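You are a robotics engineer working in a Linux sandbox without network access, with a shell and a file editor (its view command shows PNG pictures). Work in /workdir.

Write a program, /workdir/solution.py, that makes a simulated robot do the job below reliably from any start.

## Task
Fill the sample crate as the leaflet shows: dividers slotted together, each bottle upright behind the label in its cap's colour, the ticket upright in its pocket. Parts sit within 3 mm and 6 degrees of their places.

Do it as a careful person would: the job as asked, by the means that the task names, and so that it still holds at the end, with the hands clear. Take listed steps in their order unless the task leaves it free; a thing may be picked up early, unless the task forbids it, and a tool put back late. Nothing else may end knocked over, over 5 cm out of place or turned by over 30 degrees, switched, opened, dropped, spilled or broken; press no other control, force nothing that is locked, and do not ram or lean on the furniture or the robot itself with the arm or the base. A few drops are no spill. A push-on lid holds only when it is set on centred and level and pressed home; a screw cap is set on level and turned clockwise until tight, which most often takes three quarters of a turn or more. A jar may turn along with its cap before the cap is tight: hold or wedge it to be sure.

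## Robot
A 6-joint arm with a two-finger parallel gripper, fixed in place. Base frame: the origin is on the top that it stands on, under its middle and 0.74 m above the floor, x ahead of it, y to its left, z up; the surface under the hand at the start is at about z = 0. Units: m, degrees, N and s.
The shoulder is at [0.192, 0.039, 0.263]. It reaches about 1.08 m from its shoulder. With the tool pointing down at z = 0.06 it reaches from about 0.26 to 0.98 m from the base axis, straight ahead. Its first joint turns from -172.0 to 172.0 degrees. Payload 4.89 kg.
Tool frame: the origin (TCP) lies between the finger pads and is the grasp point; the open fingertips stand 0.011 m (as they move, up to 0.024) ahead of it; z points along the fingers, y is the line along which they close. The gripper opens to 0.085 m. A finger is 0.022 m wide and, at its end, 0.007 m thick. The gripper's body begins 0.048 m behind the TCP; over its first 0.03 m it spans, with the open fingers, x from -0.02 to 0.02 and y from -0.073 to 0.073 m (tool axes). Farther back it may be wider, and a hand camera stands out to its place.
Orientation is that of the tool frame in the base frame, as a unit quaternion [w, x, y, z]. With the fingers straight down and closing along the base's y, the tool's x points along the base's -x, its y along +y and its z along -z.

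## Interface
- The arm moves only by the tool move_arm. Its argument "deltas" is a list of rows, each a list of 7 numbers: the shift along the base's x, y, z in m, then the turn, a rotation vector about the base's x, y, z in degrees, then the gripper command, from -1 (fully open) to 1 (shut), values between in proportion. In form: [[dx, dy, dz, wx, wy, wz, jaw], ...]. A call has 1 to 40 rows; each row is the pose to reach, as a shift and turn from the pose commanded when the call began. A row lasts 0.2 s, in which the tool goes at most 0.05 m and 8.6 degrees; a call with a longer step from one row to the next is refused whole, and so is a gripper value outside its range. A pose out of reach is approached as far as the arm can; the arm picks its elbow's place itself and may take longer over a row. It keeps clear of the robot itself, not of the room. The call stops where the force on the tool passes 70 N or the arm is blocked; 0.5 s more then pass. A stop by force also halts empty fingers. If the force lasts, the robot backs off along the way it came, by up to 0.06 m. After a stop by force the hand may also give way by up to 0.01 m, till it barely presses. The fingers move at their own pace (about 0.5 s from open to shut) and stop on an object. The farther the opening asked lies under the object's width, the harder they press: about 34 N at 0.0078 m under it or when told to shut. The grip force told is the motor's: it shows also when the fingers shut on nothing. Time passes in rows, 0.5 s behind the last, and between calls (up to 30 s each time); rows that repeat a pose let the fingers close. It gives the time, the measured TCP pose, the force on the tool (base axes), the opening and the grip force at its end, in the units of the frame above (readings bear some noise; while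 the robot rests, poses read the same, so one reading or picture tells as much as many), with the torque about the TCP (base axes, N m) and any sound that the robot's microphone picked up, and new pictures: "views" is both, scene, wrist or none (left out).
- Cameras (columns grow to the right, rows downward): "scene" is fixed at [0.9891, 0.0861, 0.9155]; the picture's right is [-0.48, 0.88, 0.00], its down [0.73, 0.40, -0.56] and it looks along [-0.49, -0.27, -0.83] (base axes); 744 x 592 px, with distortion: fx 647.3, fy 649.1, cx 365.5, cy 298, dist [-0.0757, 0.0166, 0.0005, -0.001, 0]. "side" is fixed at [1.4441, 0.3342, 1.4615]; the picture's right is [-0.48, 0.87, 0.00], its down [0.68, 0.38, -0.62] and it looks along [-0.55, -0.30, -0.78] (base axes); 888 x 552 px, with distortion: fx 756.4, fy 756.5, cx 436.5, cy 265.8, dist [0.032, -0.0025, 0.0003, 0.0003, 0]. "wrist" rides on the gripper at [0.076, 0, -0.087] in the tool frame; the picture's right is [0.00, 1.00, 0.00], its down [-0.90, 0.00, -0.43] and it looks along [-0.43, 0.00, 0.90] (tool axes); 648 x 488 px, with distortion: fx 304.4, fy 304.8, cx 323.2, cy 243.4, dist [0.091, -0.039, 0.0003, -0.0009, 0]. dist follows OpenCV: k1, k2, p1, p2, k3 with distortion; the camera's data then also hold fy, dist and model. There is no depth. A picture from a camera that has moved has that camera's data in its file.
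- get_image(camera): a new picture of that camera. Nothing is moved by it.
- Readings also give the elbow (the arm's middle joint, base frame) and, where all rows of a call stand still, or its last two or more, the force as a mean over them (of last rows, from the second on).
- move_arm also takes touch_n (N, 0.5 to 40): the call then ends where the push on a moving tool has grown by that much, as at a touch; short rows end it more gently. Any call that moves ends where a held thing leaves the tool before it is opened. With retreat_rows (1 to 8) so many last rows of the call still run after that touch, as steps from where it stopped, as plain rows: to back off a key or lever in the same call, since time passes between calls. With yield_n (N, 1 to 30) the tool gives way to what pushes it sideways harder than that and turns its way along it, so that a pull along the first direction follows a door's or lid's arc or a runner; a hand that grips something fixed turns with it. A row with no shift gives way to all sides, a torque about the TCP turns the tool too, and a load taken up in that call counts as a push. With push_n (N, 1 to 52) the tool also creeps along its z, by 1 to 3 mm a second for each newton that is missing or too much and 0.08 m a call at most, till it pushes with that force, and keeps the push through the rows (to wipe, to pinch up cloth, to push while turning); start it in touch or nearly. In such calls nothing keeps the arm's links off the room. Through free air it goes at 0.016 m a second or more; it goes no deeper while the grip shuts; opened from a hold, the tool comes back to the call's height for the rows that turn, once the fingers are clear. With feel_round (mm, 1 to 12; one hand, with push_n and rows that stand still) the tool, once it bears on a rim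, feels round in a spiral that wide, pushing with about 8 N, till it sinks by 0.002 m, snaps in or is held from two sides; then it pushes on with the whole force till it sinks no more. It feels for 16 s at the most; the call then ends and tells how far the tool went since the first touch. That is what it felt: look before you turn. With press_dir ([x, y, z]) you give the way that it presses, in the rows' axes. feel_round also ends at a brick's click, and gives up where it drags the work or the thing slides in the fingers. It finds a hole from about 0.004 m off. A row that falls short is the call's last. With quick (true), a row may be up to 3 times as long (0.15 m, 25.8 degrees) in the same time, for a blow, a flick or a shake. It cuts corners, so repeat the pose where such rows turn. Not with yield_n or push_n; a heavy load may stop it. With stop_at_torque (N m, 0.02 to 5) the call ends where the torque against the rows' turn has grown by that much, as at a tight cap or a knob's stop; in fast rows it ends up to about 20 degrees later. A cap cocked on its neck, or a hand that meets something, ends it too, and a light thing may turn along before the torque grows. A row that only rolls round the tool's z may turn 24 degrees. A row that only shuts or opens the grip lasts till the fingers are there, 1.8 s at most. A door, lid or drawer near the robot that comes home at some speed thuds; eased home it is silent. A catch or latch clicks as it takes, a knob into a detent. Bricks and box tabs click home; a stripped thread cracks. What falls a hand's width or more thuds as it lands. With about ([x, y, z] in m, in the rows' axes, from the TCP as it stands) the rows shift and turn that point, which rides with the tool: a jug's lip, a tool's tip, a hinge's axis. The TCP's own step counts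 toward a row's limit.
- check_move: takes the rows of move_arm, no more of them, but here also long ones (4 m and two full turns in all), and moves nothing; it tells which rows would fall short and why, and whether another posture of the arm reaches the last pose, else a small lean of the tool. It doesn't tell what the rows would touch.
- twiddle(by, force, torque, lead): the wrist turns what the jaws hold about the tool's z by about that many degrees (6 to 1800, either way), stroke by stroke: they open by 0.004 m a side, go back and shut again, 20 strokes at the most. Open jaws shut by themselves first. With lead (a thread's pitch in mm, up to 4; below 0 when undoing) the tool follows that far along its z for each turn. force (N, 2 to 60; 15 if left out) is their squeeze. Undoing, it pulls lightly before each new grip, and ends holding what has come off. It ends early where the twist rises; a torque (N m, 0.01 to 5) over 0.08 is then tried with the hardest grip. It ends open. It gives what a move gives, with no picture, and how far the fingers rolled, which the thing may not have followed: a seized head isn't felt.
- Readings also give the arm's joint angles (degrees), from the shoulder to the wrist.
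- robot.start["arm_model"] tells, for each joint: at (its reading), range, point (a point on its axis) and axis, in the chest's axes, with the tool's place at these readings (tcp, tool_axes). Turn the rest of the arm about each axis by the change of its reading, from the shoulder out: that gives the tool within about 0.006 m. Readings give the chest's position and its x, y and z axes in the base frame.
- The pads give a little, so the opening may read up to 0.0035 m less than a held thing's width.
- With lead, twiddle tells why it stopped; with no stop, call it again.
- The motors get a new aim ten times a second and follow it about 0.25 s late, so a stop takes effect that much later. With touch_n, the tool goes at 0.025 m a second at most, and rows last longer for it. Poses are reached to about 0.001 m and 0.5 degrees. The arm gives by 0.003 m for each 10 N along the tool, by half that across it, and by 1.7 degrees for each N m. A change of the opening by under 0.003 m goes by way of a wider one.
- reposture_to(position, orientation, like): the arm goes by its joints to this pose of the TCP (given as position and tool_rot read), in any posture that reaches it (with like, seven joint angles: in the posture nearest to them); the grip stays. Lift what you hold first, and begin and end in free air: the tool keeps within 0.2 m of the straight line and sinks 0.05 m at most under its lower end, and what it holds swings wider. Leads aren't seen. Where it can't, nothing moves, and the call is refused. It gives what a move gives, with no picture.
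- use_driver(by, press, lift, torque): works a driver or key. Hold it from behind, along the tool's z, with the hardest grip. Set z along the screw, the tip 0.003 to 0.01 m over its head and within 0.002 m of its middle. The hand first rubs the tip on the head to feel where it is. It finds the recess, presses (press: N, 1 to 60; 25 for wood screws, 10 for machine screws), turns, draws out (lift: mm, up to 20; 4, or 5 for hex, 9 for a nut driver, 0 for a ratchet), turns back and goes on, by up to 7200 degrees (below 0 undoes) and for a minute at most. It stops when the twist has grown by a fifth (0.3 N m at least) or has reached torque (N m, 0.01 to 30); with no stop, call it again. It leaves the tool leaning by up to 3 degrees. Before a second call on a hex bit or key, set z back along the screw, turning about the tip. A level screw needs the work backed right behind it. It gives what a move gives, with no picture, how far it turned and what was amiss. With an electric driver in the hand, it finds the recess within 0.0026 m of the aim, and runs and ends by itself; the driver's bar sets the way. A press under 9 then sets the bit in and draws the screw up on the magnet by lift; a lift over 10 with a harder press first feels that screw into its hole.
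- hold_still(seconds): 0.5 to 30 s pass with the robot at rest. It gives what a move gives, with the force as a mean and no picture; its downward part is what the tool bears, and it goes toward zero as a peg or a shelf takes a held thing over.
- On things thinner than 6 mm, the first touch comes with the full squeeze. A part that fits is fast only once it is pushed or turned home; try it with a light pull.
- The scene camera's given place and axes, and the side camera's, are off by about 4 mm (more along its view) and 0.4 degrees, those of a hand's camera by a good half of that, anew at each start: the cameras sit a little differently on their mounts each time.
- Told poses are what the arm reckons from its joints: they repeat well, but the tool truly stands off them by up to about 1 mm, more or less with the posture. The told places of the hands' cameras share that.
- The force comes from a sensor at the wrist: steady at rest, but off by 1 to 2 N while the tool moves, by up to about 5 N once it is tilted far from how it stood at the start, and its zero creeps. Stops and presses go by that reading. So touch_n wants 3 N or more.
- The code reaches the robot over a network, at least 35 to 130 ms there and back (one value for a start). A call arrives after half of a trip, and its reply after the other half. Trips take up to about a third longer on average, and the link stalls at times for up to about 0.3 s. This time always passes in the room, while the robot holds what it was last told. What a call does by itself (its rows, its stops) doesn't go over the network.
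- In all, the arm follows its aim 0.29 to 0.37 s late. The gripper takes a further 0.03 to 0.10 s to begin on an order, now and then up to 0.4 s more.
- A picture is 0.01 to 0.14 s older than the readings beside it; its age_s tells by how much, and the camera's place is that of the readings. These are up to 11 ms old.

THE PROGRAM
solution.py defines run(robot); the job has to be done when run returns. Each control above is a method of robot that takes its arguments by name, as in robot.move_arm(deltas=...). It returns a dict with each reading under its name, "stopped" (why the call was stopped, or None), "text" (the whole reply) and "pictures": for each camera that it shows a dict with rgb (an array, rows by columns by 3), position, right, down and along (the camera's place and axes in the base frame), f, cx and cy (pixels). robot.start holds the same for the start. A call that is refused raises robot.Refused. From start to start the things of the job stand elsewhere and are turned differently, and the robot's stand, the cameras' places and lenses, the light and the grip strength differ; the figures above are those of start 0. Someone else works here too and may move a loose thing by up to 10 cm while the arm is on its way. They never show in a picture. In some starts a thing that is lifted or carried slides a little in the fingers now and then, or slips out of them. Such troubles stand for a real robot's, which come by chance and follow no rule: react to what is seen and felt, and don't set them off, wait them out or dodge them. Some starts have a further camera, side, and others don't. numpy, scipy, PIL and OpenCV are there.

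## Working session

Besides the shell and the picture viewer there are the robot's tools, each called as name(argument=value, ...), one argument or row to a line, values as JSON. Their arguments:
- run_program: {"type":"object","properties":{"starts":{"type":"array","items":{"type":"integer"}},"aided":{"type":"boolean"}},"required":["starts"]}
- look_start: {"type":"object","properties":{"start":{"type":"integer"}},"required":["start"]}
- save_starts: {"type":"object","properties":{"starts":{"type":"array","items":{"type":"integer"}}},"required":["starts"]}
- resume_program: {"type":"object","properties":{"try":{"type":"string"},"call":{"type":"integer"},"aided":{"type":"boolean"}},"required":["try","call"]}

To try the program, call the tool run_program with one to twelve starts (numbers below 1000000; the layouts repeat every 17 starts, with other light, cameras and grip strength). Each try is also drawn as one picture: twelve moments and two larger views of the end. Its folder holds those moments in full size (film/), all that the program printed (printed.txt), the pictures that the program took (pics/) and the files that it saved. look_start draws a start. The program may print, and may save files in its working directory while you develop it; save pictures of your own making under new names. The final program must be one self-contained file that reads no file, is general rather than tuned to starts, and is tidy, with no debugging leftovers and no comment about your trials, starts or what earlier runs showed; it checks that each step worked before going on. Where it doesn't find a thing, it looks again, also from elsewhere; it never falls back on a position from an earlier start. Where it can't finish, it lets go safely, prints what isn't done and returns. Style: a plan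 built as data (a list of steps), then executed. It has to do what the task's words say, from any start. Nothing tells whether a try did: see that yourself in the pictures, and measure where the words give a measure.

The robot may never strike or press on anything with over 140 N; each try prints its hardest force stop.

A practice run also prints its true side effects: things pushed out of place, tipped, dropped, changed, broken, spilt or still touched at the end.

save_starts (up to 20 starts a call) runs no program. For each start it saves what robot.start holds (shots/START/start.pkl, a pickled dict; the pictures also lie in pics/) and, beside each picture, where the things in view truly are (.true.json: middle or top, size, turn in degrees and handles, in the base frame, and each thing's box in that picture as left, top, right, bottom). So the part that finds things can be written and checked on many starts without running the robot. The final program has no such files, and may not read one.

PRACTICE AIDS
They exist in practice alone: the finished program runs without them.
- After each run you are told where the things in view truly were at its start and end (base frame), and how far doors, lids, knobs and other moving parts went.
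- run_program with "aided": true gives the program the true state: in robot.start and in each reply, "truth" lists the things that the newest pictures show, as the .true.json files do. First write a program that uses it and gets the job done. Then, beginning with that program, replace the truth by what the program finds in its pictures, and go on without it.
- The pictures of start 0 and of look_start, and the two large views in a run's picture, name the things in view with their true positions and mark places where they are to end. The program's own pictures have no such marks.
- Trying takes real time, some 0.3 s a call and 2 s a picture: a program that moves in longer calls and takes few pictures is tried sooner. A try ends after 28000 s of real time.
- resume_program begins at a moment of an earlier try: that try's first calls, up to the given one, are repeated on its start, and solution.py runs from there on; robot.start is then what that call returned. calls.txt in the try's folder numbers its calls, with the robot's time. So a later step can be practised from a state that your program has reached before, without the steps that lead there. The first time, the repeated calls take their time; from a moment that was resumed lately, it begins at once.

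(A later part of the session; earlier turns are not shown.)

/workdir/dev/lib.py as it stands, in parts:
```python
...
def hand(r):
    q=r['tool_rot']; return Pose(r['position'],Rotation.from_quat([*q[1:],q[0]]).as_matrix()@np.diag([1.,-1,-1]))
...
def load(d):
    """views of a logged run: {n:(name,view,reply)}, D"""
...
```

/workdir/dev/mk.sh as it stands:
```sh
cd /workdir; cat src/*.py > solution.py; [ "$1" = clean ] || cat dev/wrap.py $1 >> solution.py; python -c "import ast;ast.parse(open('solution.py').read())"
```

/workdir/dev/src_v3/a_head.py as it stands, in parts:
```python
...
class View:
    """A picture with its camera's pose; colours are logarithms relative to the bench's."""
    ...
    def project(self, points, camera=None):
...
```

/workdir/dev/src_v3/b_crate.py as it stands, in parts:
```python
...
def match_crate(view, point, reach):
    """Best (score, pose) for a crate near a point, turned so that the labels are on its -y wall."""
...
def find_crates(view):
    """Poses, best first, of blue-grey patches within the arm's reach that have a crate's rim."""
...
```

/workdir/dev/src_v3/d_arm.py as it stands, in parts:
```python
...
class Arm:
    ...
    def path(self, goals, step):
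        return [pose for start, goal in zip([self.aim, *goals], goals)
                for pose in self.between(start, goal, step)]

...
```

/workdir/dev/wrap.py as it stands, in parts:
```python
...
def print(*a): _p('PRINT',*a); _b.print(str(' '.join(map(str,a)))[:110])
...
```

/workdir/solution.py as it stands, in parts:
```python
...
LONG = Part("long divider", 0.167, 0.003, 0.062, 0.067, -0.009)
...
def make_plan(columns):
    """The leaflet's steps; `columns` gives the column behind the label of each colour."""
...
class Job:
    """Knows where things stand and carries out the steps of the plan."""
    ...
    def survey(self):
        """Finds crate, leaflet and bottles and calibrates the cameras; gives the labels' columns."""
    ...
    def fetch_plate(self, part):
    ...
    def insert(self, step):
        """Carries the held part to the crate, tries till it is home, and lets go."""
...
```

View /workdir/v/a.png

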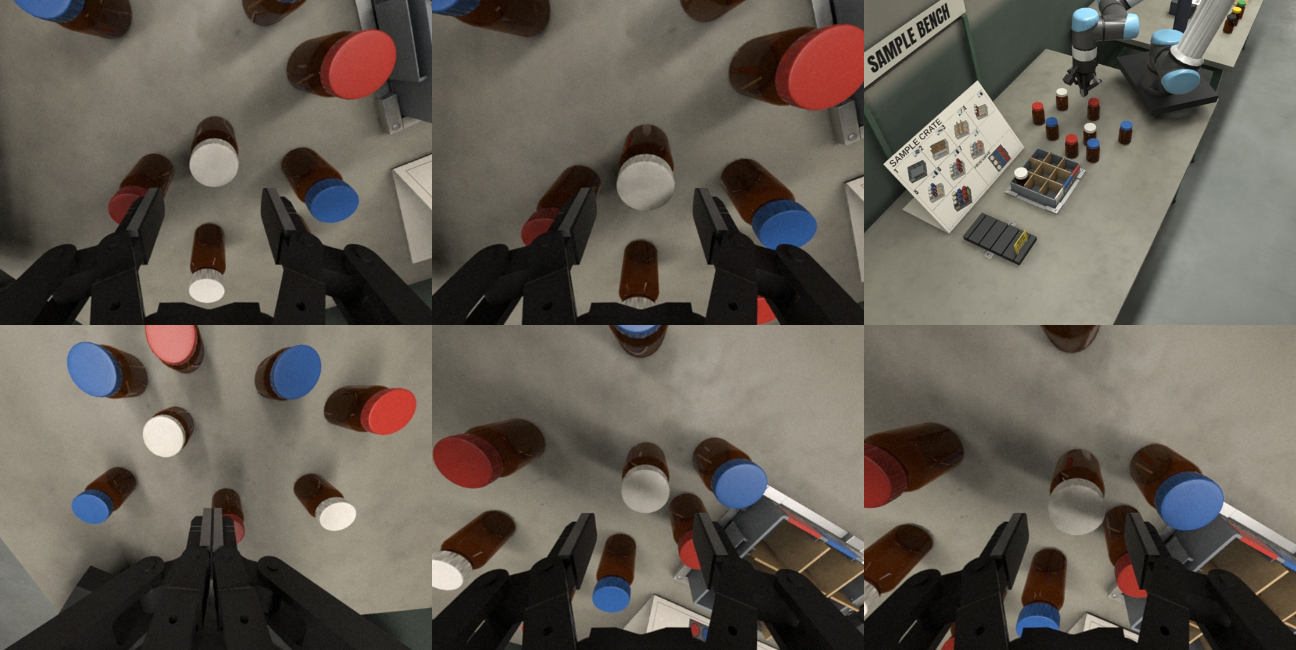

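run_program(
  starts=[111,112,113,114,115,116,117,118,5231,70419,388207],
)

```text
start 111: the program ran to its end; ended at 6 s after 3 calls; force stops 0; side effects: none; picture: runs/021_start111/film.png
truly, at the start (base frame, m): long divider middle [0.325, -0.29, 0.036], turned -90.0 degrees; short divider middle [0.245, -0.29, 0.036], turned -90.0 degrees; long divider middle [0.365, -0.29, 0.036], turned -90.0 degrees; short divider middle [0.285, -0.29, 0.037], turned -90.0 degrees; lot ticket middle [0.206, -0.29, 0.04], turned -90.0 degrees; white-capped bottle middle [0.274, -0.825, 0.044], turned 70.0 degrees; white-capped bottle middle [0.118, -0.725, 0.044], turned -61.0 degrees; white-capped bottle middle [0.446, -0.904, 0.044], turned -117.0 degrees; blue-capped bottle middle [0.147, -0.896, 0.044], turned -1.0 degrees; blue-capped bottle middle [0.362, -0.721, 0.044], turned 144.0 degrees; blue-capped bottle middle [0.176, -0.825, 0.044], turned -77.0 degrees; red-capped bottle middle [0.25, -0.714, 0.044], turned 47.0 degrees; red-capped bottle middle [0.369, -0.807, 0.044], turned -164.0 degrees; red-capped bottle middle [0.281, -0.919, 0.044], turned 114.0 degrees
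truly, at the end (base frame, m): long divider middle [0.325, -0.29, 0.036], turned -90.0 degrees; short divider middle [0.245, -0.29, 0.036], turned -90.0 degrees; long divider middle [0.365, -0.29, 0.036], turned -90.0 degrees; short divider middle [0.285, -0.29, 0.037], turned -90.0 degrees; lot ticket middle [0.206, -0.29, 0.04], turned -90.0 degrees; white-capped bottle middle [0.274, -0.825, 0.044], turned 70.0 degrees; white-capped bottle middle [0.118, -0.725, 0.044], turned -61.0 degrees; white-capped bottle middle [0.446, -0.904, 0.044], turned -117.0 degrees; blue-capped bottle middle [0.147, -0.896, 0.044], turned -1.0 degrees; blue-capped bottle middle [0.362, -0.721, 0.044], turned 144.0 degrees; blue-capped bottle middle [0.176, -0.825, 0.044], turned -77.0 degrees; red-capped bottle middle [0.25, -0.714, 0.044], turned 47.0 degrees; red-capped bottle middle [0.369, -0.807, 0.044], turned -164.0 degrees; red-capped bottle middle [0.281, -0.919, 0.044], turned 114.0 degrees
Stopped because a pose is out of reach. Not done: the whole job.

start 112: the program ran to its end; ended at 437 s after 284 calls; force stops 0; side effects: none; picture: runs/021_start112/film.png
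truly, at the start (base frame, m): long divider middle [0.86, -0.325, 0.036], turned -180.0 degrees; short divider middle [0.86, -0.245, 0.036], turned -180.0 degrees; long divider middle [0.86, -0.365, 0.036], turned -180.0 degrees; short divider middle [0.86, -0.285, 0.037], turned 180.0 degrees; lot ticket middle [0.86, -0.206, 0.04], turned -180.0 degrees; white-capped bottle middle [0.32, -0.289, 0.044], turned -8.0 degrees; white-capped bottle middle [0.437, -0.127, 0.044], turned 174.0 degrees; white-capped bottle middle [0.238, -0.413, 0.044], turned 112.0 degrees; blue-capped bottle middle [0.311, -0.091, 0.044], turned -81.0 degrees; blue-capped bottle middle [0.411, -0.363, 0.044], turned -16.0 degrees; blue-capped bottle middle [0.328, -0.199, 0.044], turned -113.0 degrees; red-capped bottle middle [0.425, -0.276, 0.044], turned -35.0 degrees; red-capped bottle middle [0.335, -0.364, 0.044], turned 66.0 degrees; red-capped bottle middle [0.206, -0.283, 0.044], turned 8.0 degrees; leaflet middle [0.562, -0.536, 0.133], turned -173.0 degrees
truly, at the end (base frame, m): long divider middle [0.599, -0.301, 0.036], turned 180.0 degrees; short divider middle [0.57, -0.275, 0.036], turned 90.0 degrees; long divider middle [0.599, -0.248, 0.036], turned -180.0 degrees; short divider middle [0.628, -0.275, 0.036], turned 90.0 degrees; lot ticket middle [0.51, -0.275, 0.053], turned 90.0 degrees; white-capped bottle middle [0.657, -0.275, 0.049], turned 68.0 degrees; white-capped bottle middle [0.655, -0.327, 0.049], turned -139.0 degrees; white-capped bottle middle [0.656, -0.221, 0.049], turned -160.0 degrees; blue-capped bottle middle [0.599, -0.221, 0.049], turned -50.0 degrees; blue-capped bottle middle [0.599, -0.328, 0.049], turned 61.0 degrees; blue-capped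 bottle middle [0.599, -0.275, 0.049], turned -51.0 degrees; red-capped bottle middle [0.542, -0.329, 0.049], turned 27.0 degrees; red-capped bottle middle [0.542, -0.275, 0.049], turned 143.0 degrees; red-capped bottle middle [0.542, -0.221, 0.049], turned 100.0 degrees; sample crate middle [0.596, -0.274, 0.028], turned 180.0 degrees; leaflet middle [0.562, -0.536, 0.133], turned -173.0 degrees

start 113: the program ran to its end; ended at 481 s after 309 calls; force stops 0; side effects: none; picture: runs/021_start113/film.png
truly, at the start (base frame, m): long divider middle [0.86, -0.325, 0.036], turned -180.0 degrees; short divider middle [0.86, -0.245, 0.036], turned -180.0 degrees; long divider middle [0.86, -0.365, 0.036], turned -180.0 degrees; short divider middle [0.86, -0.285, 0.037], turned 180.0 degrees; lot ticket middle [0.86, -0.206, 0.04], turned -180.0 degrees; white-capped bottle middle [0.325, -0.274, 0.044], turned -20.0 degrees; white-capped bottle middle [0.512, -0.132, 0.044], turned 170.0 degrees; white-capped bottle middle [0.273, -0.459, 0.044], turned 109.0 degrees; blue-capped bottle middle [0.279, -0.102, 0.044], turned -73.0 degrees; blue-capped bottle middle [0.4, -0.35, 0.044], turned 60.0 degrees; blue-capped bottle middle [0.364, -0.183, 0.044], turned -104.0 degrees; red-capped bottle middle [0.407, -0.264, 0.044], turned -37.0 degrees; red-capped bottle middle [0.31, -0.385, 0.044], turned 90.0 degrees; red-capped bottle middle [0.253, -0.204, 0.044], turned -9.0 degrees; sample crate middle [0.597, -0.275, 0.028], turned -180.0 degrees; leaflet middle [0.57, -0.51, 0.133], turned 176.0 degrees
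truly, at the end (base frame, m): long divider middle [0.6, -0.303, 0.036], turned 180.0 degrees; short divider middle [0.571, -0.276, 0.036], turned 90.0 degrees; long divider middle [0.6, -0.25, 0.036], turned -180.0 degrees; short divider middle [0.628, -0.277, 0.036], turned 90.0 degrees; lot ticket middle [0.508, -0.277, 0.053], turned 90.0 degrees; white-capped bottle middle [0.658, -0.278, 0.049], turned -76.0 degrees; white-capped bottle middle [0.656, -0.33, 0.049], turned -159.0 degrees; white-capped bottle middle [0.657, -0.224, 0.049], turned -142.0 degrees; blue-capped bottle middle [0.599, -0.224, 0.049], turned -87.0 degrees; blue-capped bottle middle [0.599, -0.33, 0.049], turned 125.0 degrees; blue-capped bottle middle [0.6, -0.277, 0.049], turned -42.0 degrees; red-capped bottle middle [0.542, -0.33, 0.049], turned 25.0 degrees; red-capped bottle middle [0.543, -0.277, 0.049], turned 166.0 degrees; red-capped bottle middle [0.542, -0.223, 0.049], turned 68.0 degrees; sample crate middle [0.596, -0.276, 0.028], turned -180.0 degrees; leaflet middle [0.57, -0.51, 0.133], turned 176.0 degrees

start 114: the program ran to its end; ended at 509 s after 326 calls; force stops 0; side effects: none; picture: runs/021_start114/film.png
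truly, at the start (base frame, m): long divider middle [0.325, -0.29, 0.036], turned -90.0 degrees; short divider middle [0.245, -0.29, 0.036], turned -90.0 degrees; long divider middle [0.365, -0.29, 0.036], turned -90.0 degrees; short divider middle [0.285, -0.29, 0.037], turned -90.0 degrees; lot ticket middle [0.206, -0.29, 0.04], turned -90.0 degrees; white-capped bottle middle [0.274, -0.825, 0.044], turned 70.0 degrees; white-capped bottle middle [0.129, -0.704, 0.044], turned -69.0 degrees; white-capped bottle middle [0.439, -0.857, 0.044], turned -138.0 degrees; blue-capped bottle middle [0.166, -0.941, 0.044], turned -32.0 degrees; blue-capped bottle middle [0.436, -0.725, 0.044], turned 173.0 degrees; blue-capped bottle middle [0.103, -0.83, 0.044], turned -45.0 degrees; red-capped bottle middle [0.213, -0.7, 0.044], turned 4.0 degrees; red-capped bottle middle [0.295, -0.744, 0.044], turned 176.0 degrees; red-capped bottle middle [0.31, -0.913, 0.044], turned 85.0 degrees; sample crate middle [0.275, -0.553, 0.028], turned -90.0 degrees; leaflet middle [0.529, -0.44, 0.133], turned -94.0 degrees
truly, at the end (base frame, m): long divider middle [0.301, -0.55, 0.036], turned -90.0 degrees; short divider middle [0.275, -0.578, 0.036], turned 0.0 degrees; long divider middle [0.248, -0.55, 0.036], turned -90.0 degrees; short divider middle [0.274, -0.522, 0.036], turned 0.0 degrees; lot ticket middle [0.276, -0.641, 0.053], turned 0.0 degrees; white-capped bottle middle [0.275, -0.494, 0.049], turned 24.0 degrees; white-capped bottle middle [0.327, -0.494, 0.049], turned -109.0 degrees; white-capped bottle middle [0.221, -0.494, 0.049], turned -149.0 degrees; blue-capped bottle middle [0.221, -0.55, 0.049], turned -19.0 degrees; blue-capped bottle middle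 [0.328, -0.551, 0.049], turned 111.0 degrees; blue-capped bottle middle [0.275, -0.551, 0.049], turned -77.0 degrees; red-capped bottle middle [0.327, -0.608, 0.049], turned -13.0 degrees; red-capped bottle middle [0.276, -0.608, 0.049], turned 130.0 degrees; red-capped bottle middle [0.22, -0.607, 0.049], turned 87.0 degrees; sample crate middle [0.274, -0.553, 0.028], turned -90.0 degrees; leaflet middle [0.529, -0.44, 0.133], turned -94.0 degrees

start 115: the program ran to its end; ended at 475 s after 298 calls; force stops 0; side effects: none; picture: runs/021_start115/film.png
truly, at the start (base frame, m): long divider middle [0.325, -0.29, 0.036], turned -90.0 degrees; short divider middle [0.245, -0.29, 0.036], turned -90.0 degrees; long divider middle [0.365, -0.29, 0.036], turned -90.0 degrees; short divider middle [0.285, -0.29, 0.037], turned -90.0 degrees; lot ticket middle [0.206, -0.29, 0.04], turned -90.0 degrees; white-capped bottle middle [0.277, -0.826, 0.044], turned 69.0 degrees; white-capped bottle middle [0.148, -0.727, 0.044], turned 27.0 degrees; white-capped bottle middle [0.393, -0.94, 0.044], turned -149.0 degrees; blue-capped bottle middle [0.113, -0.838, 0.044], turned 24.0 degrees; blue-capped bottle middle [0.362, -0.745, 0.044], turned 153.0 degrees; blue-capped bottle middle [0.058, -0.721, 0.044], turned -80.0 degrees; red-capped bottle middle [0.282, -0.715, 0.044], turned 8.0 degrees; red-capped bottle middle [0.354, -0.837, 0.044], turned -162.0 degrees; red-capped bottle middle [0.216, -0.949, 0.044], turned 81.0 degrees; sample crate middle [0.275, -0.553, 0.028], turned -90.0 degrees
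truly, at the end (base frame, m): long divider middle [0.301, -0.549, 0.036], turned -90.0 degrees; short divider middle [0.275, -0.577, 0.036], turned 0.0 degrees; long divider middle [0.248, -0.549, 0.036], turned -90.0 degrees; short divider middle [0.275, -0.52, 0.036], turned 0.0 degrees; lot ticket middle [0.275, -0.64, 0.053], turned 0.0 degrees; white-capped bottle middle [0.274, -0.493, 0.049], turned 22.0 degrees; white-capped bottle middle [0.328, -0.492, 0.049], turned -5.0 degrees; white-capped bottle middle [0.221, -0.493, 0.049], turned -136.0 degrees; blue-capped bottle middle [0.222, -0.548, 0.049], turned -8.0 degrees; blue-capped bottle middle [0.327, -0.549, 0.049], turned 106.0 degrees; blue-capped bottle middle [0.275, -0.549, 0.049], turned -112.0 degrees; red-capped bottle middle [0.329, -0.606, 0.049], turned -38.0 degrees; red-capped bottle middle [0.275, -0.606, 0.049], turned 150.0 degrees; red-capped bottle middle [0.22, -0.605, 0.049], turned 109.0 degrees; sample crate middle [0.274, -0.552, 0.028], turned -90.0 degrees; leaflet middle [0.521, -0.596, 0.133], turned -93.0 degrees

start 116: the program ran to its end; ended at 652 s after 513 calls; force stops 0; side effects: none; picture: runs/021_start116/film.png
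truly, at the start (base frame, m): long divider middle [0.86, -0.325, 0.036], turned -180.0 degrees; short divider middle [0.86, -0.245, 0.036], turned -180.0 degrees; long divider middle [0.86, -0.365, 0.036], turned -180.0 degrees; short divider middle [0.86, -0.285, 0.037], turned 180.0 degrees; lot ticket middle [0.86, -0.206, 0.04], turned -180.0 degrees; white-capped bottle middle [0.325, -0.274, 0.044], turned -20.0 degrees; white-capped bottle middle [0.445, -0.093, 0.044], turned 180.0 degrees; white-capped bottle middle [0.243, -0.408, 0.044], turned 166.0 degrees; blue-capped bottle middle [0.239, -0.185, 0.044], turned -135.0 degrees; blue-capped bottle middle [0.423, -0.39, 0.044], turned 46.0 degrees; blue-capped bottle middle [0.379, -0.193, 0.044], turned -123.0 degrees; red-capped bottle middle [0.417, -0.29, 0.044], turned -64.0 degrees; red-capped bottle middle [0.339, -0.395, 0.044], turned 94.0 degrees; red-capped bottle middle [0.214, -0.295, 0.044], turned -5.0 degrees
truly, at the end (base frame, m): long divider middle [0.593, -0.046, 0.031], turned 180.0 degrees; short divider middle [0.86, -0.245, 0.036], turned -180.0 degrees; long divider middle [0.746, -0.105, 0.031], turned -180.0 degrees; short divider middle [0.86, -0.285, 0.037], turned 180.0 degrees; lot ticket middle [0.86, -0.206, 0.04], turned -180.0 degrees; white-capped bottle middle [0.325, -0.274, 0.044], turned -20.0 degrees; white-capped bottle middle [0.445, -0.093, 0.044], turned 180.0 degrees; white-capped bottle middle [0.243, -0.408, 0.044], turned 166.0 degrees; blue-capped bottle middle [0.239, -0.185, 0.044], turned -135.0 degrees; blue-capped bottle middle [0.423, -0.39, 0.044], turned 46.0 degrees; blue-capped bottle middle [0.379, -0.193, 0.044], turned -123.0 degrees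; red-capped bottle middle [0.417, -0.29, 0.044], turned -64.0 degrees; red-capped bottle middle [0.339, -0.395, 0.044], turned 94.0 degrees; red-capped bottle middle [0.214, -0.295, 0.044], turned -5.0 degrees; sample crate middle [0.596, -0.275, 0.028], turned 180.0 degrees; leaflet middle [0.678, -0.553, 0.133], turned 178.0 degrees
long divider: it does not go in
long divider: a pose is out of reach
long divider: a pose is out of reach
long divider: it does not go in
long divider: no standing long divider is to be seen
long divider: no standing long divider is to be seen
Stopped because the long divider could not be placed. Not done: long divider, long divider, short divider, short divider, white-capped bottle, white-capped bottle, white-capped bottle, blue-capped bottle, blue-capped bottle, blue-capped bottle, red-capped bottle, red-capped bottle, red-capped bottle, ticket, the last check.

start 117: the program ran to its end; ended at 427 s after 270 calls; force stops 0; side effects: none; picture: runs/021_start117/film.png
truly, at the start (base frame, m): long divider middle [0.86, -0.275, 0.036], turned -180.0 degrees; short divider middle [0.86, -0.195, 0.036], turned -180.0 degrees; long divider middle [0.86, -0.315, 0.036], turned -180.0 degrees; short divider middle [0.86, -0.235, 0.037], turned 180.0 degrees; lot ticket middle [0.86, -0.156, 0.04], turned -180.0 degrees; white-capped bottle middle [0.325, -0.224, 0.044], turned -20.0 degrees; white-capped bottle middle [0.48, -0.044, 0.044], turned -150.0 degrees; white-capped bottle middle [0.225, -0.388, 0.044], turned 120.0 degrees; blue-capped bottle middle [0.341, -0.053, 0.044], turned -94.0 degrees; blue-capped bottle middle [0.449, -0.317, 0.044], turned 63.0 degrees; blue-capped bottle middle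 [0.305, -0.141, 0.044], turned -157.0 degrees; red-capped bottle middle [0.392, -0.133, 0.044], turned -24.0 degrees; red-capped bottle middle [0.339, -0.329, 0.044], turned 88.0 degrees; red-capped bottle middle [0.201, -0.288, 0.044], turned 60.0 degrees; sample crate middle [0.597, -0.225, 0.028], turned -180.0 degrees; leaflet middle [0.492, -0.492, 0.133], turned -176.0 degrees
truly, at the end (base frame, m): long divider middle [0.599, -0.251, 0.036], turned 180.0 degrees; short divider middle [0.571, -0.225, 0.036], turned 90.0 degrees; long divider middle [0.599, -0.198, 0.036], turned -180.0 degrees; short divider middle [0.628, -0.225, 0.036], turned 90.0 degrees; lot ticket middle [0.511, -0.225, 0.053], turned 90.0 degrees; white-capped bottle middle [0.656, -0.225, 0.049], turned 57.0 degrees; white-capped bottle middle [0.657, -0.278, 0.049], turned -118.0 degrees; white-capped bottle middle [0.656, -0.171, 0.049], turned -148.0 degrees; blue-capped bottle middle [0.599, -0.171, 0.049], turned -47.0 degrees; blue-capped bottle middle [0.6, -0.278, 0.049], turned 125.0 degrees; blue-capped bottle middle [0.6, -0.224, 0.049], turned -96.0 degrees; red-capped bottle middle [0.543, -0.277, 0.049], turned 20.0 degrees; red-capped bottle middle [0.542, -0.225, 0.049], turned 165.0 degrees; red-capped bottle middle [0.542, -0.17, 0.049], turned 152.0 degrees; sample crate middle [0.596, -0.224, 0.028], turned -180.0 degrees; leaflet middle [0.492, -0.492, 0.133], turned -176.0 degrees

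start 118: the program ran to its end; ended at 546 s after 361 calls; force stops 0; side effects: none; picture: runs/021_start118/film.png
truly, at the start (base frame, m): long divider middle [0.435, 0.024, 0.036], turned -45.0 degrees; short divider middle [0.378, -0.032, 0.036], turned -45.0 degrees; long divider middle [0.463, 0.053, 0.036], turned -45.0 degrees; short divider middle [0.406, -0.004, 0.037], turned -45.0 degrees; lot ticket middle [0.351, -0.059, 0.04], turned -45.0 degrees; white-capped bottle middle [0.777, -0.39, 0.044], turned 115.0 degrees; white-capped bottle middle [0.556, -0.421, 0.044], turned -53.0 degrees; white-capped bottle middle [0.952, -0.325, 0.044], turned -96.0 degrees; blue-capped bottle middle [0.716, -0.572, 0.044], turned 28.0 degrees; blue-capped bottle middle [0.773, -0.266, 0.044], turned -145.0 degrees; blue-capped bottle middle [0.683, -0.463, 0.044], turned 1.0 degrees; red-capped bottle middle [0.697, -0.327, 0.044], turned 53.0 degrees; red-capped bottle middle [0.823, -0.331, 0.044], turned -142.0 degrees; red-capped bottle middle [0.886, -0.389, 0.044], turned 151.0 degrees; sample crate middle [0.586, -0.197, 0.028], turned -45.0 degrees; leaflet middle [0.725, 0.034, 0.133], turned -41.0 degrees
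truly, at the end (base frame, m): long divider middle [0.602, -0.175, 0.036], turned -45.0 degrees; short divider middle [0.604, -0.213, 0.036], turned 45.0 degrees; long divider middle [0.565, -0.212, 0.036], turned -45.0 degrees; short divider middle [0.564, -0.173, 0.036], turned 45.0 degrees; lot ticket middle [0.645, -0.261, 0.064], turned 45.0 degrees; white-capped bottle middle [0.544, -0.153, 0.049], turned 68.0 degrees; white-capped bottle middle [0.581, -0.114, 0.049], turned -85.0 degrees; white-capped bottle middle [0.507, -0.191, 0.049], turned -99.0 degrees; blue-capped bottle middle [0.546, -0.231, 0.049], turned -4.0 degrees; blue-capped bottle middle [0.622, -0.156, 0.049], turned 168.0 degrees; blue-capped bottle middle [0.584, -0.192, 0.049], turned -31.0 degrees; red-capped bottle middle [0.662, -0.196, 0.049], turned 5.0 degrees; red-capped bottle middle [0.622, -0.231, 0.049], turned 170.0 degrees; red-capped bottle middle [0.587, -0.272, 0.049], turned 148.0 degrees; sample crate middle [0.586, -0.196, 0.028], turned -45.0 degrees; leaflet middle [0.725, 0.034, 0.133], turned -41.0 degrees
ticket: the fingers met something on their way down
ticket: the fingers met something on their way down
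ticket: the fingers met something on their way down
ticket: the fingers met something on their way down
Stopped because the ticket could not be placed. Not done: ticket, the last check.

start 5231: the program ran to its end; ended at 500 s after 328 calls; force stops 0; side effects: none; picture: runs/021_start5231/film.png
truly, at the start (base frame, m): long divider middle [0.325, -0.29, 0.036], turned -90.0 degrees; short divider middle [0.245, -0.29, 0.036], turned -90.0 degrees; long divider middle [0.365, -0.29, 0.036], turned -90.0 degrees; short divider middle [0.285, -0.29, 0.037], turned -90.0 degrees; lot ticket middle [0.206, -0.29, 0.04], turned -90.0 degrees; white-capped bottle middle [0.274, -0.825, 0.044], turned 70.0 degrees; white-capped bottle middle [0.129, -0.704, 0.044], turned -69.0 degrees; white-capped bottle middle [0.439, -0.857, 0.044], turned -138.0 degrees; blue-capped bottle middle [0.166, -0.941, 0.044], turned -32.0 degrees; blue-capped bottle middle [0.436, -0.725, 0.044], turned 173.0 degrees; blue-capped bottle middle [0.103, -0.83, 0.044], turned -45.0 degrees; red-capped bottle middle [0.213, -0.7, 0.044], turned 4.0 degrees; red-capped bottle middle [0.295, -0.744, 0.044], turned 176.0 degrees; red-capped bottle middle [0.31, -0.913, 0.044], turned 85.0 degrees; leaflet middle [0.529, -0.44, 0.133], turned -94.0 degrees; sample crate middle [0.275, -0.553, 0.028], turned -90.0 degrees
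truly, at the end (base frame, m): long divider middle [0.301, -0.55, 0.036], turned -90.0 degrees; short divider middle [0.274, -0.579, 0.036], turned 0.0 degrees; long divider middle [0.248, -0.55, 0.036], turned -90.0 degrees; short divider middle [0.275, -0.521, 0.036], turned 0.0 degrees; lot ticket middle [0.273, -0.639, 0.053], turned 0.0 degrees; white-capped bottle middle [0.274, -0.493, 0.049], turned 23.0 degrees; white-capped bottle middle [0.327, -0.494, 0.049], turned -101.0 degrees; white-capped bottle middle [0.22, -0.494, 0.049], turned -155.0 degrees; blue-capped bottle middle [0.22, -0.55, 0.049], turned -19.0 degrees; blue-capped bottle middle [0.327, -0.551, 0.049], turned 111.0 degrees; blue-capped bottle middle [0.274, -0.551, 0.049], turned -77.0 degrees; red-capped bottle middle [0.327, -0.607, 0.049], turned -14.0 degrees; red-capped bottle middle [0.275, -0.608, 0.049], turned 129.0 degrees; red-capped bottle middle [0.22, -0.607, 0.049], turned 83.0 degrees; sample crate middle [0.274, -0.553, 0.028], turned -90.0 degrees; leaflet middle [0.529, -0.44, 0.133], turned -94.0 degrees

start 70419: the program ran to its end; ended at 534 s after 359 calls; force stops 0; side effects: none; picture: runs/021_start70419/film.png
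truly, at the start (base frame, m): long divider middle [0.86, -0.275, 0.036], turned -180.0 degrees; short divider middle [0.86, -0.195, 0.036], turned -180.0 degrees; long divider middle [0.86, -0.315, 0.036], turned -180.0 degrees; short divider middle [0.86, -0.235, 0.037], turned 180.0 degrees; lot ticket middle [0.86, -0.156, 0.04], turned -180.0 degrees; white-capped bottle middle [0.325, -0.224, 0.044], turned -20.0 degrees; white-capped bottle middle [0.51, -0.013, 0.044], turned 145.0 degrees; white-capped bottle middle [0.225, -0.389, 0.044], turned 120.0 degrees; blue-capped bottle middle [0.322, -0.034, 0.044], turned -81.0 degrees; blue-capped bottle middle [0.434, -0.301, 0.044], turned 62.0 degrees; blue-capped bottle middle [0.411, -0.096, 0.044], turned -129.0 degrees; red-capped bottle middle [0.412, -0.181, 0.044], turned -67.0 degrees; red-capped bottle middle [0.271, -0.311, 0.044], turned 80.0 degrees; red-capped bottle middle [0.308, -0.118, 0.044], turned 34.0 degrees
truly, at the end (base frame, m): long divider middle [0.599, -0.253, 0.036], turned 180.0 degrees; short divider middle [0.571, -0.226, 0.036], turned 90.0 degrees; long divider middle [0.599, -0.2, 0.036], turned 180.0 degrees; short divider middle [0.627, -0.226, 0.036], turned 90.0 degrees; lot ticket middle [0.508, -0.225, 0.063], turned 89.0 degrees; white-capped bottle middle [0.656, -0.227, 0.049], turned 57.0 degrees; white-capped bottle middle [0.656, -0.28, 0.049], turned 177.0 degrees; white-capped bottle middle [0.656, -0.174, 0.049], turned -133.0 degrees; blue-capped bottle middle [0.6, -0.173, 0.049], turned -65.0 degrees; blue-capped bottle middle [0.598, -0.279, 0.049], turned 125.0 degrees; blue-capped bottle middle [0.599, -0.227, 0.049], turned -82.0 degrees;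 red-capped bottle middle [0.542, -0.279, 0.049], turned -5.0 degrees; red-capped bottle middle [0.543, -0.173, 0.049], turned 171.0 degrees; red-capped bottle middle [0.543, -0.228, 0.049], turned 80.0 degrees; leaflet middle [0.516, -0.48, 0.133], turned 174.0 degrees; sample crate middle [0.596, -0.226, 0.028], turned 180.0 degrees
ticket: the fingers met something on their way down
ticket: the fingers met something on their way down
ticket: the fingers met something on their way down
ticket: the fingers met something on their way down
ticket: the fingers met something on their way down
Stopped because the ticket could not be placed. Not done: ticket, the last check.

start 388207: the program ran to its end; ended at 417 s after 365 calls; force stops 0; side effects: none; picture: runs/021_start388207/film.png
truly, at the start (base frame, m): long divider middle [0.325, -0.29, 0.036], turned -90.0 degrees; short divider middle [0.245, -0.29, 0.036], turned -90.0 degrees; long divider middle [0.365, -0.29, 0.036], turned -90.0 degrees; short divider middle [0.285, -0.29, 0.037], turned -90.0 degrees; lot ticket middle [0.206, -0.29, 0.04], turned -90.0 degrees; white-capped bottle middle [0.274, -0.825, 0.044], turned 70.0 degrees; white-capped bottle middle [0.129, -0.704, 0.044], turned -69.0 degrees; white-capped bottle middle [0.439, -0.857, 0.044], turned -138.0 degrees; blue-capped bottle middle [0.166, -0.941, 0.044], turned -32.0 degrees; blue-capped bottle middle [0.436, -0.725, 0.044], turned 173.0 degrees; blue-capped bottle middle [0.103, -0.83, 0.044], turned -45.0 degrees; red-capped bottle middle [0.213, -0.7, 0.044], turned 4.0 degrees; red-capped bottle middle [0.295, -0.744, 0.044], turned 176.0 degrees; red-capped bottle middle [0.31, -0.913,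 0.044], turned 85.0 degrees; sample crate middle [0.275, -0.553, 0.028], turned -90.0 degrees
truly, at the end (base frame, m): long divider middle [0.301, -0.549, 0.036], turned -90.0 degrees; short divider middle [0.236, -0.55, 0.069], turned -24.0 degrees; long divider middle [0.249, -0.549, 0.036], turned -90.0 degrees; short divider middle [0.275, -0.521, 0.036], turned 0.0 degrees; lot ticket middle [0.206, -0.29, 0.04], turned -90.0 degrees; white-capped bottle middle [0.274, -0.825, 0.044], turned 70.0 degrees; white-capped bottle middle [0.129, -0.704, 0.044], turned -69.0 degrees; white-capped bottle middle [0.439, -0.857, 0.044], turned -138.0 degrees; blue-capped bottle middle [0.166, -0.941, 0.044], turned -32.0 degrees; blue-capped bottle middle [0.436, -0.725, 0.044], turned 173.0 degrees; blue-capped bottle middle [0.103, -0.83, 0.044], turned -45.0 degrees; red-capped bottle middle [0.213, -0.7, 0.044], turned 4.0 degrees; red-capped bottle middle [0.295, -0.744, 0.044], turned 176.0 degrees; red-capped bottle middle [0.31, -0.913, 0.044], turned 85.0 degrees; sample crate middle [0.275, -0.552, 0.028], turned -90.0 degrees; leaflet middle [0.529, -0.44, 0.133], turned -94.0 degrees
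short divider: stopped in row 9: the held thing left the tool; the commanded pose is now the measured one
short divider: no standing short divider is to be seen
short divider: no standing short divider is to be seen
short divider: no standing short divider is to be seen
short divider: no standing short divider is to be seen
short divider: no standing short divider is to be seen
Stopped because the short divider could not be placed. Not done: short divider, white-capped bottle, white-capped bottle, white-capped bottle, blue-capped bottle, blue-capped bottle, blue-capped bottle, red-capped bottle, red-capped bottle, red-capped bottle, ticket, the last check.
```

```bash
cd /workdir && cat runs/021_start111/calls.txt; ls runs/021_start111/pics; python - <<'E'
import sys; sys.path.append('dev')
from lib import *
def pic(d,n):
    p=json.load(open(f'runs/{d}/pics/{n}.json')); p['rgb']=cv2.imread(f'runs/{d}/pics/{n}.png')[...,::-1].copy(); return p
ims=[]
for f in sorted(glob.glob('runs/021_start111/pics/*scene.png')):
    p=pic('021_start111',f.split('/')[-1][:-4]); p.setdefault('f',p.get('fx')); v=View(p)
    C=find_crates(v); print(f,[(np.round(c.p,3),round(c.yaw)) for c in C], match_crate(v,(.275,-.55,0),.03)[0])
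    im=p['rgb'][...,::-1].copy()
    for c in C: cv2.circle(im,tuple(map(int,v.project(c.p))),12,(0,255,0),2)
    ims.append(cv2.resize(im,(560,445)))
cv2.imwrite('v/a.png',np.hstack(ims))
E
```

```text
1 1.3 s move_arm
2 1.4 s get_image
3 5.6 s move_arm
000_scene.json
000_scene.png
000_side.json
000_side.png
000_wrist.json
000_wrist.png
002_scene.json
002_scene.png
runs/021_start111/pics/000_scene.png [(array([ 0.271, -0.552,  0.   ]), -91)] 1.2634735
runs/021_start111/pics/002_scene.png [(array([ 0.271, -0.552,  0.   ]), -91), (array([ 0.271, -0.552,  0.   ]), -91)] 1.2623808
```

save_starts(
  starts=[111],
)

```text
shots/111: start.pkl, pics/000_scene.true.json, pics/000_wrist.true.json, pics/000_side.true.json
```

```bash
cd /workdir && python - <<'E'
import sys; sys.path.append('dev')
from lib import *
for s in (111,9,1,12):
    st=pickle.load(open(f'shots/{s}/start.pkl','rb')); print(s,st['position'],round(hand(st).yaw),st['joint angles'],st['elbow'],st['arm_model']['point'][0])
st=pickle.load(open(f'shots/111/start.pkl','rb')); print(st['arm_model']); print(st['text'][:1500])
E
```

```text
111 [-0.1637, -0.7579, 0.2854] -180 [-116.2, 43.0, 0.0, 53.9, 96.8, 89.9, -116.3] [-0.062, -0.263, 0.5741] [0.06, 0.0, 0.0]
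9 [0.4482, -0.3067, 0.3248] -180 [-54.0, 0.4, 0.0, 107.6, 108.0, 90.0, -54.1] [0.0681, 0.0011, 0.6879] [0.06, 0.0, 0.0]
1 [-0.0762, -0.7723, 0.2825] -180 [-109.8, 42.0, 0.0, 56.0, 98.0, 90.0, -109.8] [-0.0302, -0.2701, 0.5789] [0.06, 0.0, 0.0]
12 [0.3221, -0.3936, 0.2615] -180 [-72.8, 1.0, 0.0, 117.0, 118.0, 90.0, -72.8] [0.0688, -0.005, 0.6879] [0.06, 0.0, 0.0]
{'at': [-116.23, 42.95, 0.0, 53.88, 96.77, 89.91, -116.26], 'range': [[-170.0, 170.0], [-95.0, 112.0], [0.0, 0.0], [2.0, 164.0], [-66.0, 273.0], [-170.0, 170.0], [-175.0, 175.0]], 'point': [[0.06, 0.0, 0.0], [0.1838, -0.061, 0.0], [0.1838, -0.061, 0.0], [-0.0617, -0.2629, 0.3111], [-0.2338, -0.612, 0.2645], [-0.1199, -0.6681, 0.2645], [-0.1639, -0.7578, 0.1644]], 'axis': [[0.0, 0.0, 1.0], [0.897, -0.442, 0.0], [0.0, 0.0, 0.0], [0.897, -0.442, 0.0], [-0.897, 0.442, 0.0], [0.442, 0.897, 0.001], [0.0019, 0.0002, -1.0]], 'slides': [False, False, False, False, False, False, False], 'tcp': [-0.1636, -0.7578, 0.0223], 'tool_axes': [[-1.0, -0.0005, -0.0019], [-0.0005, 1.0, 0.0002], [0.0019, 0.0002, -1.0]]}
time: 0.0
position: [-0.1637, -0.7579, 0.2854]
tool_rot: [0.001, 0.0, 1.0, 0.0]
contact_force: [0.0, 0.0, 0.0]
torque: [0.0, 0.0, 0.0]
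finger_gap: 0.0852
grasp_force: 0.0
joint angles: [-116.2, 43.0, 0.0, 53.9, 96.8, 89.9, -116.3]
elbow: [-0.062, -0.263, 0.5741]
chest position: [0.0, 0.0, 0.2629]
chest axes: [[1.0, 0.0, 0.0], [0.0, 1.0, 0.0], [0.0, 0.0, 1.0]]
```

View /workdir/runs/021_start111/film.png

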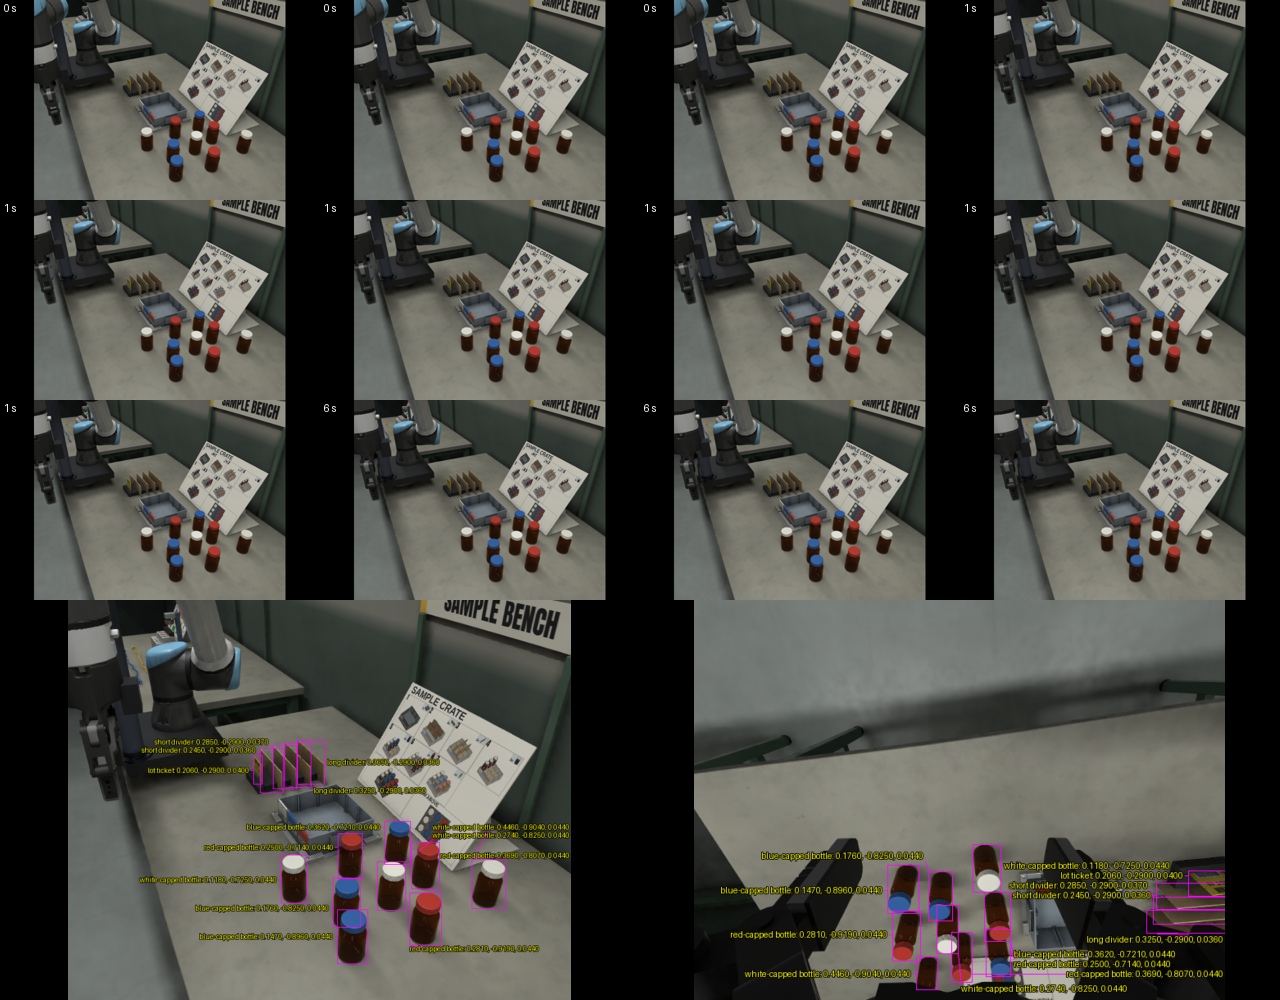

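```bash
cd /workdir && cat > dev/inj5.py <<'E'

NUDGES=NUDGES[:2]
def _run(robot):
    job=Job(robot); plan=make_plan(job.survey())
    job.fetch_plate(LONG); job.insert(plan[0])
E
sh dev/mk.sh dev/inj5.py; cd /tmp/sm && python -c "exec(open('/workdir/solution.py').read())" && echo OK
```

```text
OK
```

run_program(
  starts=[111,116],
  aided=true,
)

```text
start 111: the program ran to its end; ended at 6 s after 3 calls; force stops 0; side effects: none; picture: runs/023_start111/film.png
truly, at the start (base frame, m): long divider middle [0.325, -0.29, 0.036], turned -90.0 degrees; short divider middle [0.245, -0.29, 0.036], turned -90.0 degrees; long divider middle [0.365, -0.29, 0.036], turned -90.0 degrees; short divider middle [0.285, -0.29, 0.037], turned -90.0 degrees; lot ticket middle [0.206, -0.29, 0.04], turned -90.0 degrees; white-capped bottle middle [0.274, -0.825, 0.044], turned 70.0 degrees; white-capped bottle middle [0.118, -0.725, 0.044], turned -61.0 degrees; white-capped bottle middle [0.446, -0.904, 0.044], turned -117.0 degrees; blue-capped bottle middle [0.147, -0.896, 0.044], turned -1.0 degrees; blue-capped bottle middle [0.362, -0.721, 0.044], turned 144.0 degrees; blue-capped bottle middle [0.176, -0.825, 0.044], turned -77.0 degrees; red-capped bottle middle [0.25, -0.714, 0.044], turned 47.0 degrees; red-capped bottle middle [0.369, -0.807, 0.044], turned -164.0 degrees; red-capped bottle middle [0.281, -0.919, 0.044], turned 114.0 degrees
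truly, at the end (base frame, m): long divider middle [0.325, -0.29, 0.036], turned -90.0 degrees; short divider middle [0.245, -0.29, 0.036], turned -90.0 degrees; long divider middle [0.365, -0.29, 0.036], turned -90.0 degrees; short divider middle [0.285, -0.29, 0.037], turned -90.0 degrees; lot ticket middle [0.206, -0.29, 0.04], turned -90.0 degrees; white-capped bottle middle [0.274, -0.825, 0.044], turned 70.0 degrees; white-capped bottle middle [0.118, -0.725, 0.044], turned -61.0 degrees; white-capped bottle middle [0.446, -0.904, 0.044], turned -117.0 degrees; blue-capped bottle middle [0.147, -0.896, 0.044], turned -1.0 degrees; blue-capped bottle middle [0.362, -0.721, 0.044], turned 144.0 degrees; blue-capped bottle middle [0.176, -0.825, 0.044], turned -77.0 degrees; red-capped bottle middle [0.25, -0.714, 0.044], turned 47.0 degrees; red-capped bottle middle [0.369, -0.807, 0.044], turned -164.0 degrees; red-capped bottle middle [0.281, -0.919, 0.044], turned 114.0 degrees
^^^^^^^^^^^^^^^^^^^^^^^^^^^^^^^^^^^^^^^^^^^^^^^^^^^^^^^^^^^^^^^^^^^^
  File "solution.py", line 1333, in _move
    r=_mv(s,*a,**k); _RES.append((_S['n'],*s.aim.p,*(s.pose.p-s.aim.p),*Rotation.from_matrix(s.pose.R@s.aim.R.T).as_rotvec(degrees=True),r)); return r
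  File "solution.py", line 696, in move
    raise Setback(stopped or "a pose is out of reach")
<run_path>.Setback: a pose is out of reach

start 116: the program ran to its end; ended at 52 s after 36 calls; force stops 0; side effects: none; picture: runs/023_start116/film.png
truly, at the start (base frame, m): long divider middle [0.86, -0.325, 0.036], turned -180.0 degrees; short divider middle [0.86, -0.245, 0.036], turned -180.0 degrees; long divider middle [0.86, -0.365, 0.036], turned -180.0 degrees; short divider middle [0.86, -0.285, 0.037], turned 180.0 degrees; lot ticket middle [0.86, -0.206, 0.04], turned -180.0 degrees; white-capped bottle middle [0.325, -0.274, 0.044], turned -20.0 degrees; white-capped bottle middle [0.445, -0.093, 0.044], turned 180.0 degrees; white-capped bottle middle [0.243, -0.408, 0.044], turned 166.0 degrees; blue-capped bottle middle [0.239, -0.185, 0.044], turned -135.0 degrees; blue-capped bottle middle [0.423, -0.39, 0.044], turned 46.0 degrees; blue-capped bottle middle [0.379, -0.193, 0.044], turned -123.0 degrees; red-capped bottle middle [0.417, -0.29, 0.044], turned -64.0 degrees; red-capped bottle middle [0.339, -0.395, 0.044], turned 94.0 degrees; red-capped bottle middle [0.214, -0.295, 0.044], turned -5.0 degrees
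truly, at the end (base frame, m): long divider middle [0.86, -0.325, 0.036], turned -180.0 degrees; short divider middle [0.86, -0.245, 0.036], turned -180.0 degrees; long divider middle [0.86, -0.365, 0.036], turned -180.0 degrees; short divider middle [0.86, -0.285, 0.037], turned 180.0 degrees; lot ticket middle [0.86, -0.206, 0.04], turned -180.0 degrees; white-capped bottle middle [0.325, -0.274, 0.044], turned -20.0 degrees; white-capped bottle middle [0.445, -0.093, 0.044], turned 180.0 degrees; white-capped bottle middle [0.243, -0.408, 0.044], turned 166.0 degrees; blue-capped bottle middle [0.239, -0.185, 0.044], turned -135.0 degrees; blue-capped bottle middle [0.423, -0.39, 0.044], turned 46.0 degrees; blue-capped bottle middle [0.379, -0.193, 0.044], turned -123.0 degrees; red-capped bottle middle [0.417, -0.29, 0.044], turned -64.0 degrees; red-capped bottle middle [0.339, -0.395, 0.044], turned 94.0 degrees; red-capped bottle middle [0.214, -0.295, 0.044], turned -5.0 degrees; leaflet middle [0.678, -0.553, 0.133], turned 178.0 degrees; sample crate middle [0.597, -0.275, 0.028], turned -180.0 degrees
=gap)
    ~~~~~~~~~~~~~^^^^^^^^^^^^^^^^^^^^^^^^^^^^^^^^^^^^^^^^^^^^^
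  File "solution.py", line 1333, in _move
    r=_mv(s,*a,**k); _RES.append((_S['n'],*s.aim.p,*(s.pose.p-s.aim.p),*Rotation.from_matrix(s.pose.R@s.aim.R.T).as_rotvec(degrees=True),r)); return r
  File "solution.py", line 696, in move
    raise Setback(stopped or "a pose is out of reach")
<run_path>.Setback: a pose is out of reach
```

```bash
cd /workdir && head -5 runs/022_start111/log.txt | cut -c1-400; python - <<'E'
import pickle
D=pickle.load(open('runs/022_start111/log.pkl','rb')); print(D['log'][2][2]['text'][:1200])
E
grep -v get_image runs/022_start116/log.txt | cut -c1-170 | sed -n '13,60p'
```

```text
head: cannot open 'runs/022_start111/log.txt' for reading: No such file or directory
Traceback (most recent call last):
  File "<stdin>", line 2, in <module>
FileNotFoundError: [Errno 2] No such file or directory: 'runs/022_start111/log.pkl'
grep: runs/022_start116/log.txt: No such file or directory
```

```bash
cd /workdir && head -3 runs/023_start111/log.txt | cut -c1-400; python - <<'E'
import pickle
D=pickle.load(open('runs/023_start111/log.pkl','rb')); print(D['log'][2][2]['text'][:900])
D=pickle.load(open('runs/023_start116/log.pkl','rb')); print(D['log'][-1][2]['text'][:900])
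E
grep -v "get_image\|File\|\^\^" runs/023_start116/log.txt | cut -c1-170 | sed -n '1,30p'
```

```text
  1 1.3 3  [-0.1637 -0.7577  0.3498] J7 -116.3 0.0852 [0.4, 0.0, -0.3]  
  2 get_image scene {'taken': ''}
  3 5.6 19  [-0.1449 -0.7466  0.3497] J7 -107.7 0.0852 [0.4, 0.3, -0.3]  {'out of reach, approached as far as the arm can': "row 2 (row 2: the arm would meet the robot's body; short by 0.022 m and 8.0 degrees)"}
time: 5.6
position: [-0.1449, -0.7466, 0.3497]
tool_rot: [0.001, 0.067, 0.998, 0.0]
contact_force: [0.4, 0.3, -0.3]
torque: [-0.06, 0.04, -0.01]
finger_gap: 0.0852
grasp_force: 0.0
joint angles: [-115.4, 39.6, 0.0, 50.2, 89.7, 89.9, -107.7]
elbow: [-0.05, -0.2481, 0.5911]
out of reach, approached as far as the arm can: row 2 (row 2: the arm would meet the robot's body; short by 0.022 m and 8.0 degrees)
joints allow a turn about the tool's z of: [280.0, -60.0]
chest position: [0.0, 0.0, 0.2629]
chest axes: [[1.0, 0.0, 0.0], [0.0, 1.0, 0.0], [0.0, 0.0, 1.0]]
time: 52.3
position: [0.862, -0.3628, 0.3002]
tool_rot: [0.004, -0.004, 1.0, -0.001]
contact_force: [-0.2, 0.1, -0.8]
torque: [-0.03, -0.02, -0.01]
finger_gap: 0.0852
grasp_force: 0.1
joint angles: [-33.2, 69.5, 0.0, 1.1, 71.1, 89.8, -33.5]
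elbow: [0.3969, -0.2121, 0.412]
out of reach, approached as far as the arm can: row 5 (row 5: joint 3 at its end (1 is at the shoulder); short by 0.013 m and 0.0 degrees)
joints allow a turn about the tool's z of: [200.0, -140.0]
chest position: [-0.0, 0.0001, 0.263]
chest axes: [[1.0, 0.0001, 0.0], [-0.0001, 1.0, 0.0], [0.0, 0.0, 1.0]]
  1 0.9 1  [ 0.1849 -0.4401  0.3502] J7 -91.2 0.0852 [0.3, -0.1, -0.7]  
  3 7.8 15  [ 0.6118 -0.269   0.3499] J7 -0.5 0.0852 [-0.1, -0.6, -0.5]  
  5 12.2 1  [ 0.5999 -0.2748  0.3496] J7 -0.7 0.0852 [0.0, 0.4, -0.3]  
  6 16.4 17  [ 0.5999 -0.255   0.1603] J7 -128.4 0.0852 [-0.1, -0.4, 0.6]  
  8 19.6 12  [ 0.6599 -0.3147  0.2604] J7 -39.0 0.0852 [0.2, 0.3, 0.3]  
  10 21.3 4  [ 0.6003 -0.2446  0.1705] J7 -37.4 0.0852 [-0.2, 0.2, 0.9]  
  12 24.6 12  [ 0.5996 -0.2947  0.1605] J7 48.6 0.0852 [0.6, -0.1, 0.0]  
  14 27.8 12  [ 0.5998 -0.2447  0.1698] J7 142.7 0.0852 [0.1, -0.3, 0.4]  
  16 29.5 4  [ 0.54   -0.3156  0.2601] J7 133.2 0.0852 [-0.2, -0.3, -0.4]  
SURVEY ({'red': 0.057, 'blue': 0.0, 'white': -0.057}, array([ 0.8,  9.3, -3.6]), array([ 1.51, -0.04, -0.15]), '[-0.7  0.1 56. ] yaw 0.0 tilt 0')
  19 check_move  {'every row is in reach': ''}
  20 36.7 21  [ 0.801  -0.2978  0.2166] J7 -7.8 0.0852 [-0.2, 0.1, 0.1]  
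  21 38.2 4  [ 0.8399 -0.2948  0.2096] J7 -29.9 0.0852 [-0.2, 0.1, 0.2]  
  23 40.6 5  [ 0.8627 -0.3241  0.1271] J7 -31.2 0.03 [0.2, 0.0, 0.4]  
  25 42.9 7  [ 0.8628 -0.3634  0.1269] J7 -33.4 0.03 [0.3, 0.3, -0.4]  
  28 check_move  {'every row is in reach': ''}
  29 45.7 6  [ 0.8497 -0.3046  0.2101] J7 -30.6 0.0852 [0.4, 0.2, 0.0]  
  31 48.1 5  [ 0.8629 -0.3243  0.1273] J7 -30.8 0.03 [-0.3, 0.1, -0.4]  
  33 50.4 7  [ 0.8632 -0.364   0.1268] J7 -33.4 0.03 [0.2, 0.3, 0.5]  
  35 check_move  {'every row is in reach': ''}
  36 52.3 11  [ 0.862  -0.3628  0.3002] J7 -33.5 0.0852 [-0.2, 0.1, -0.8]  {'out of reach, approached as far as the arm can': 'row 5 (row 5: joint 3 at its end (1 is at t
Traceback (most recent call last):
```

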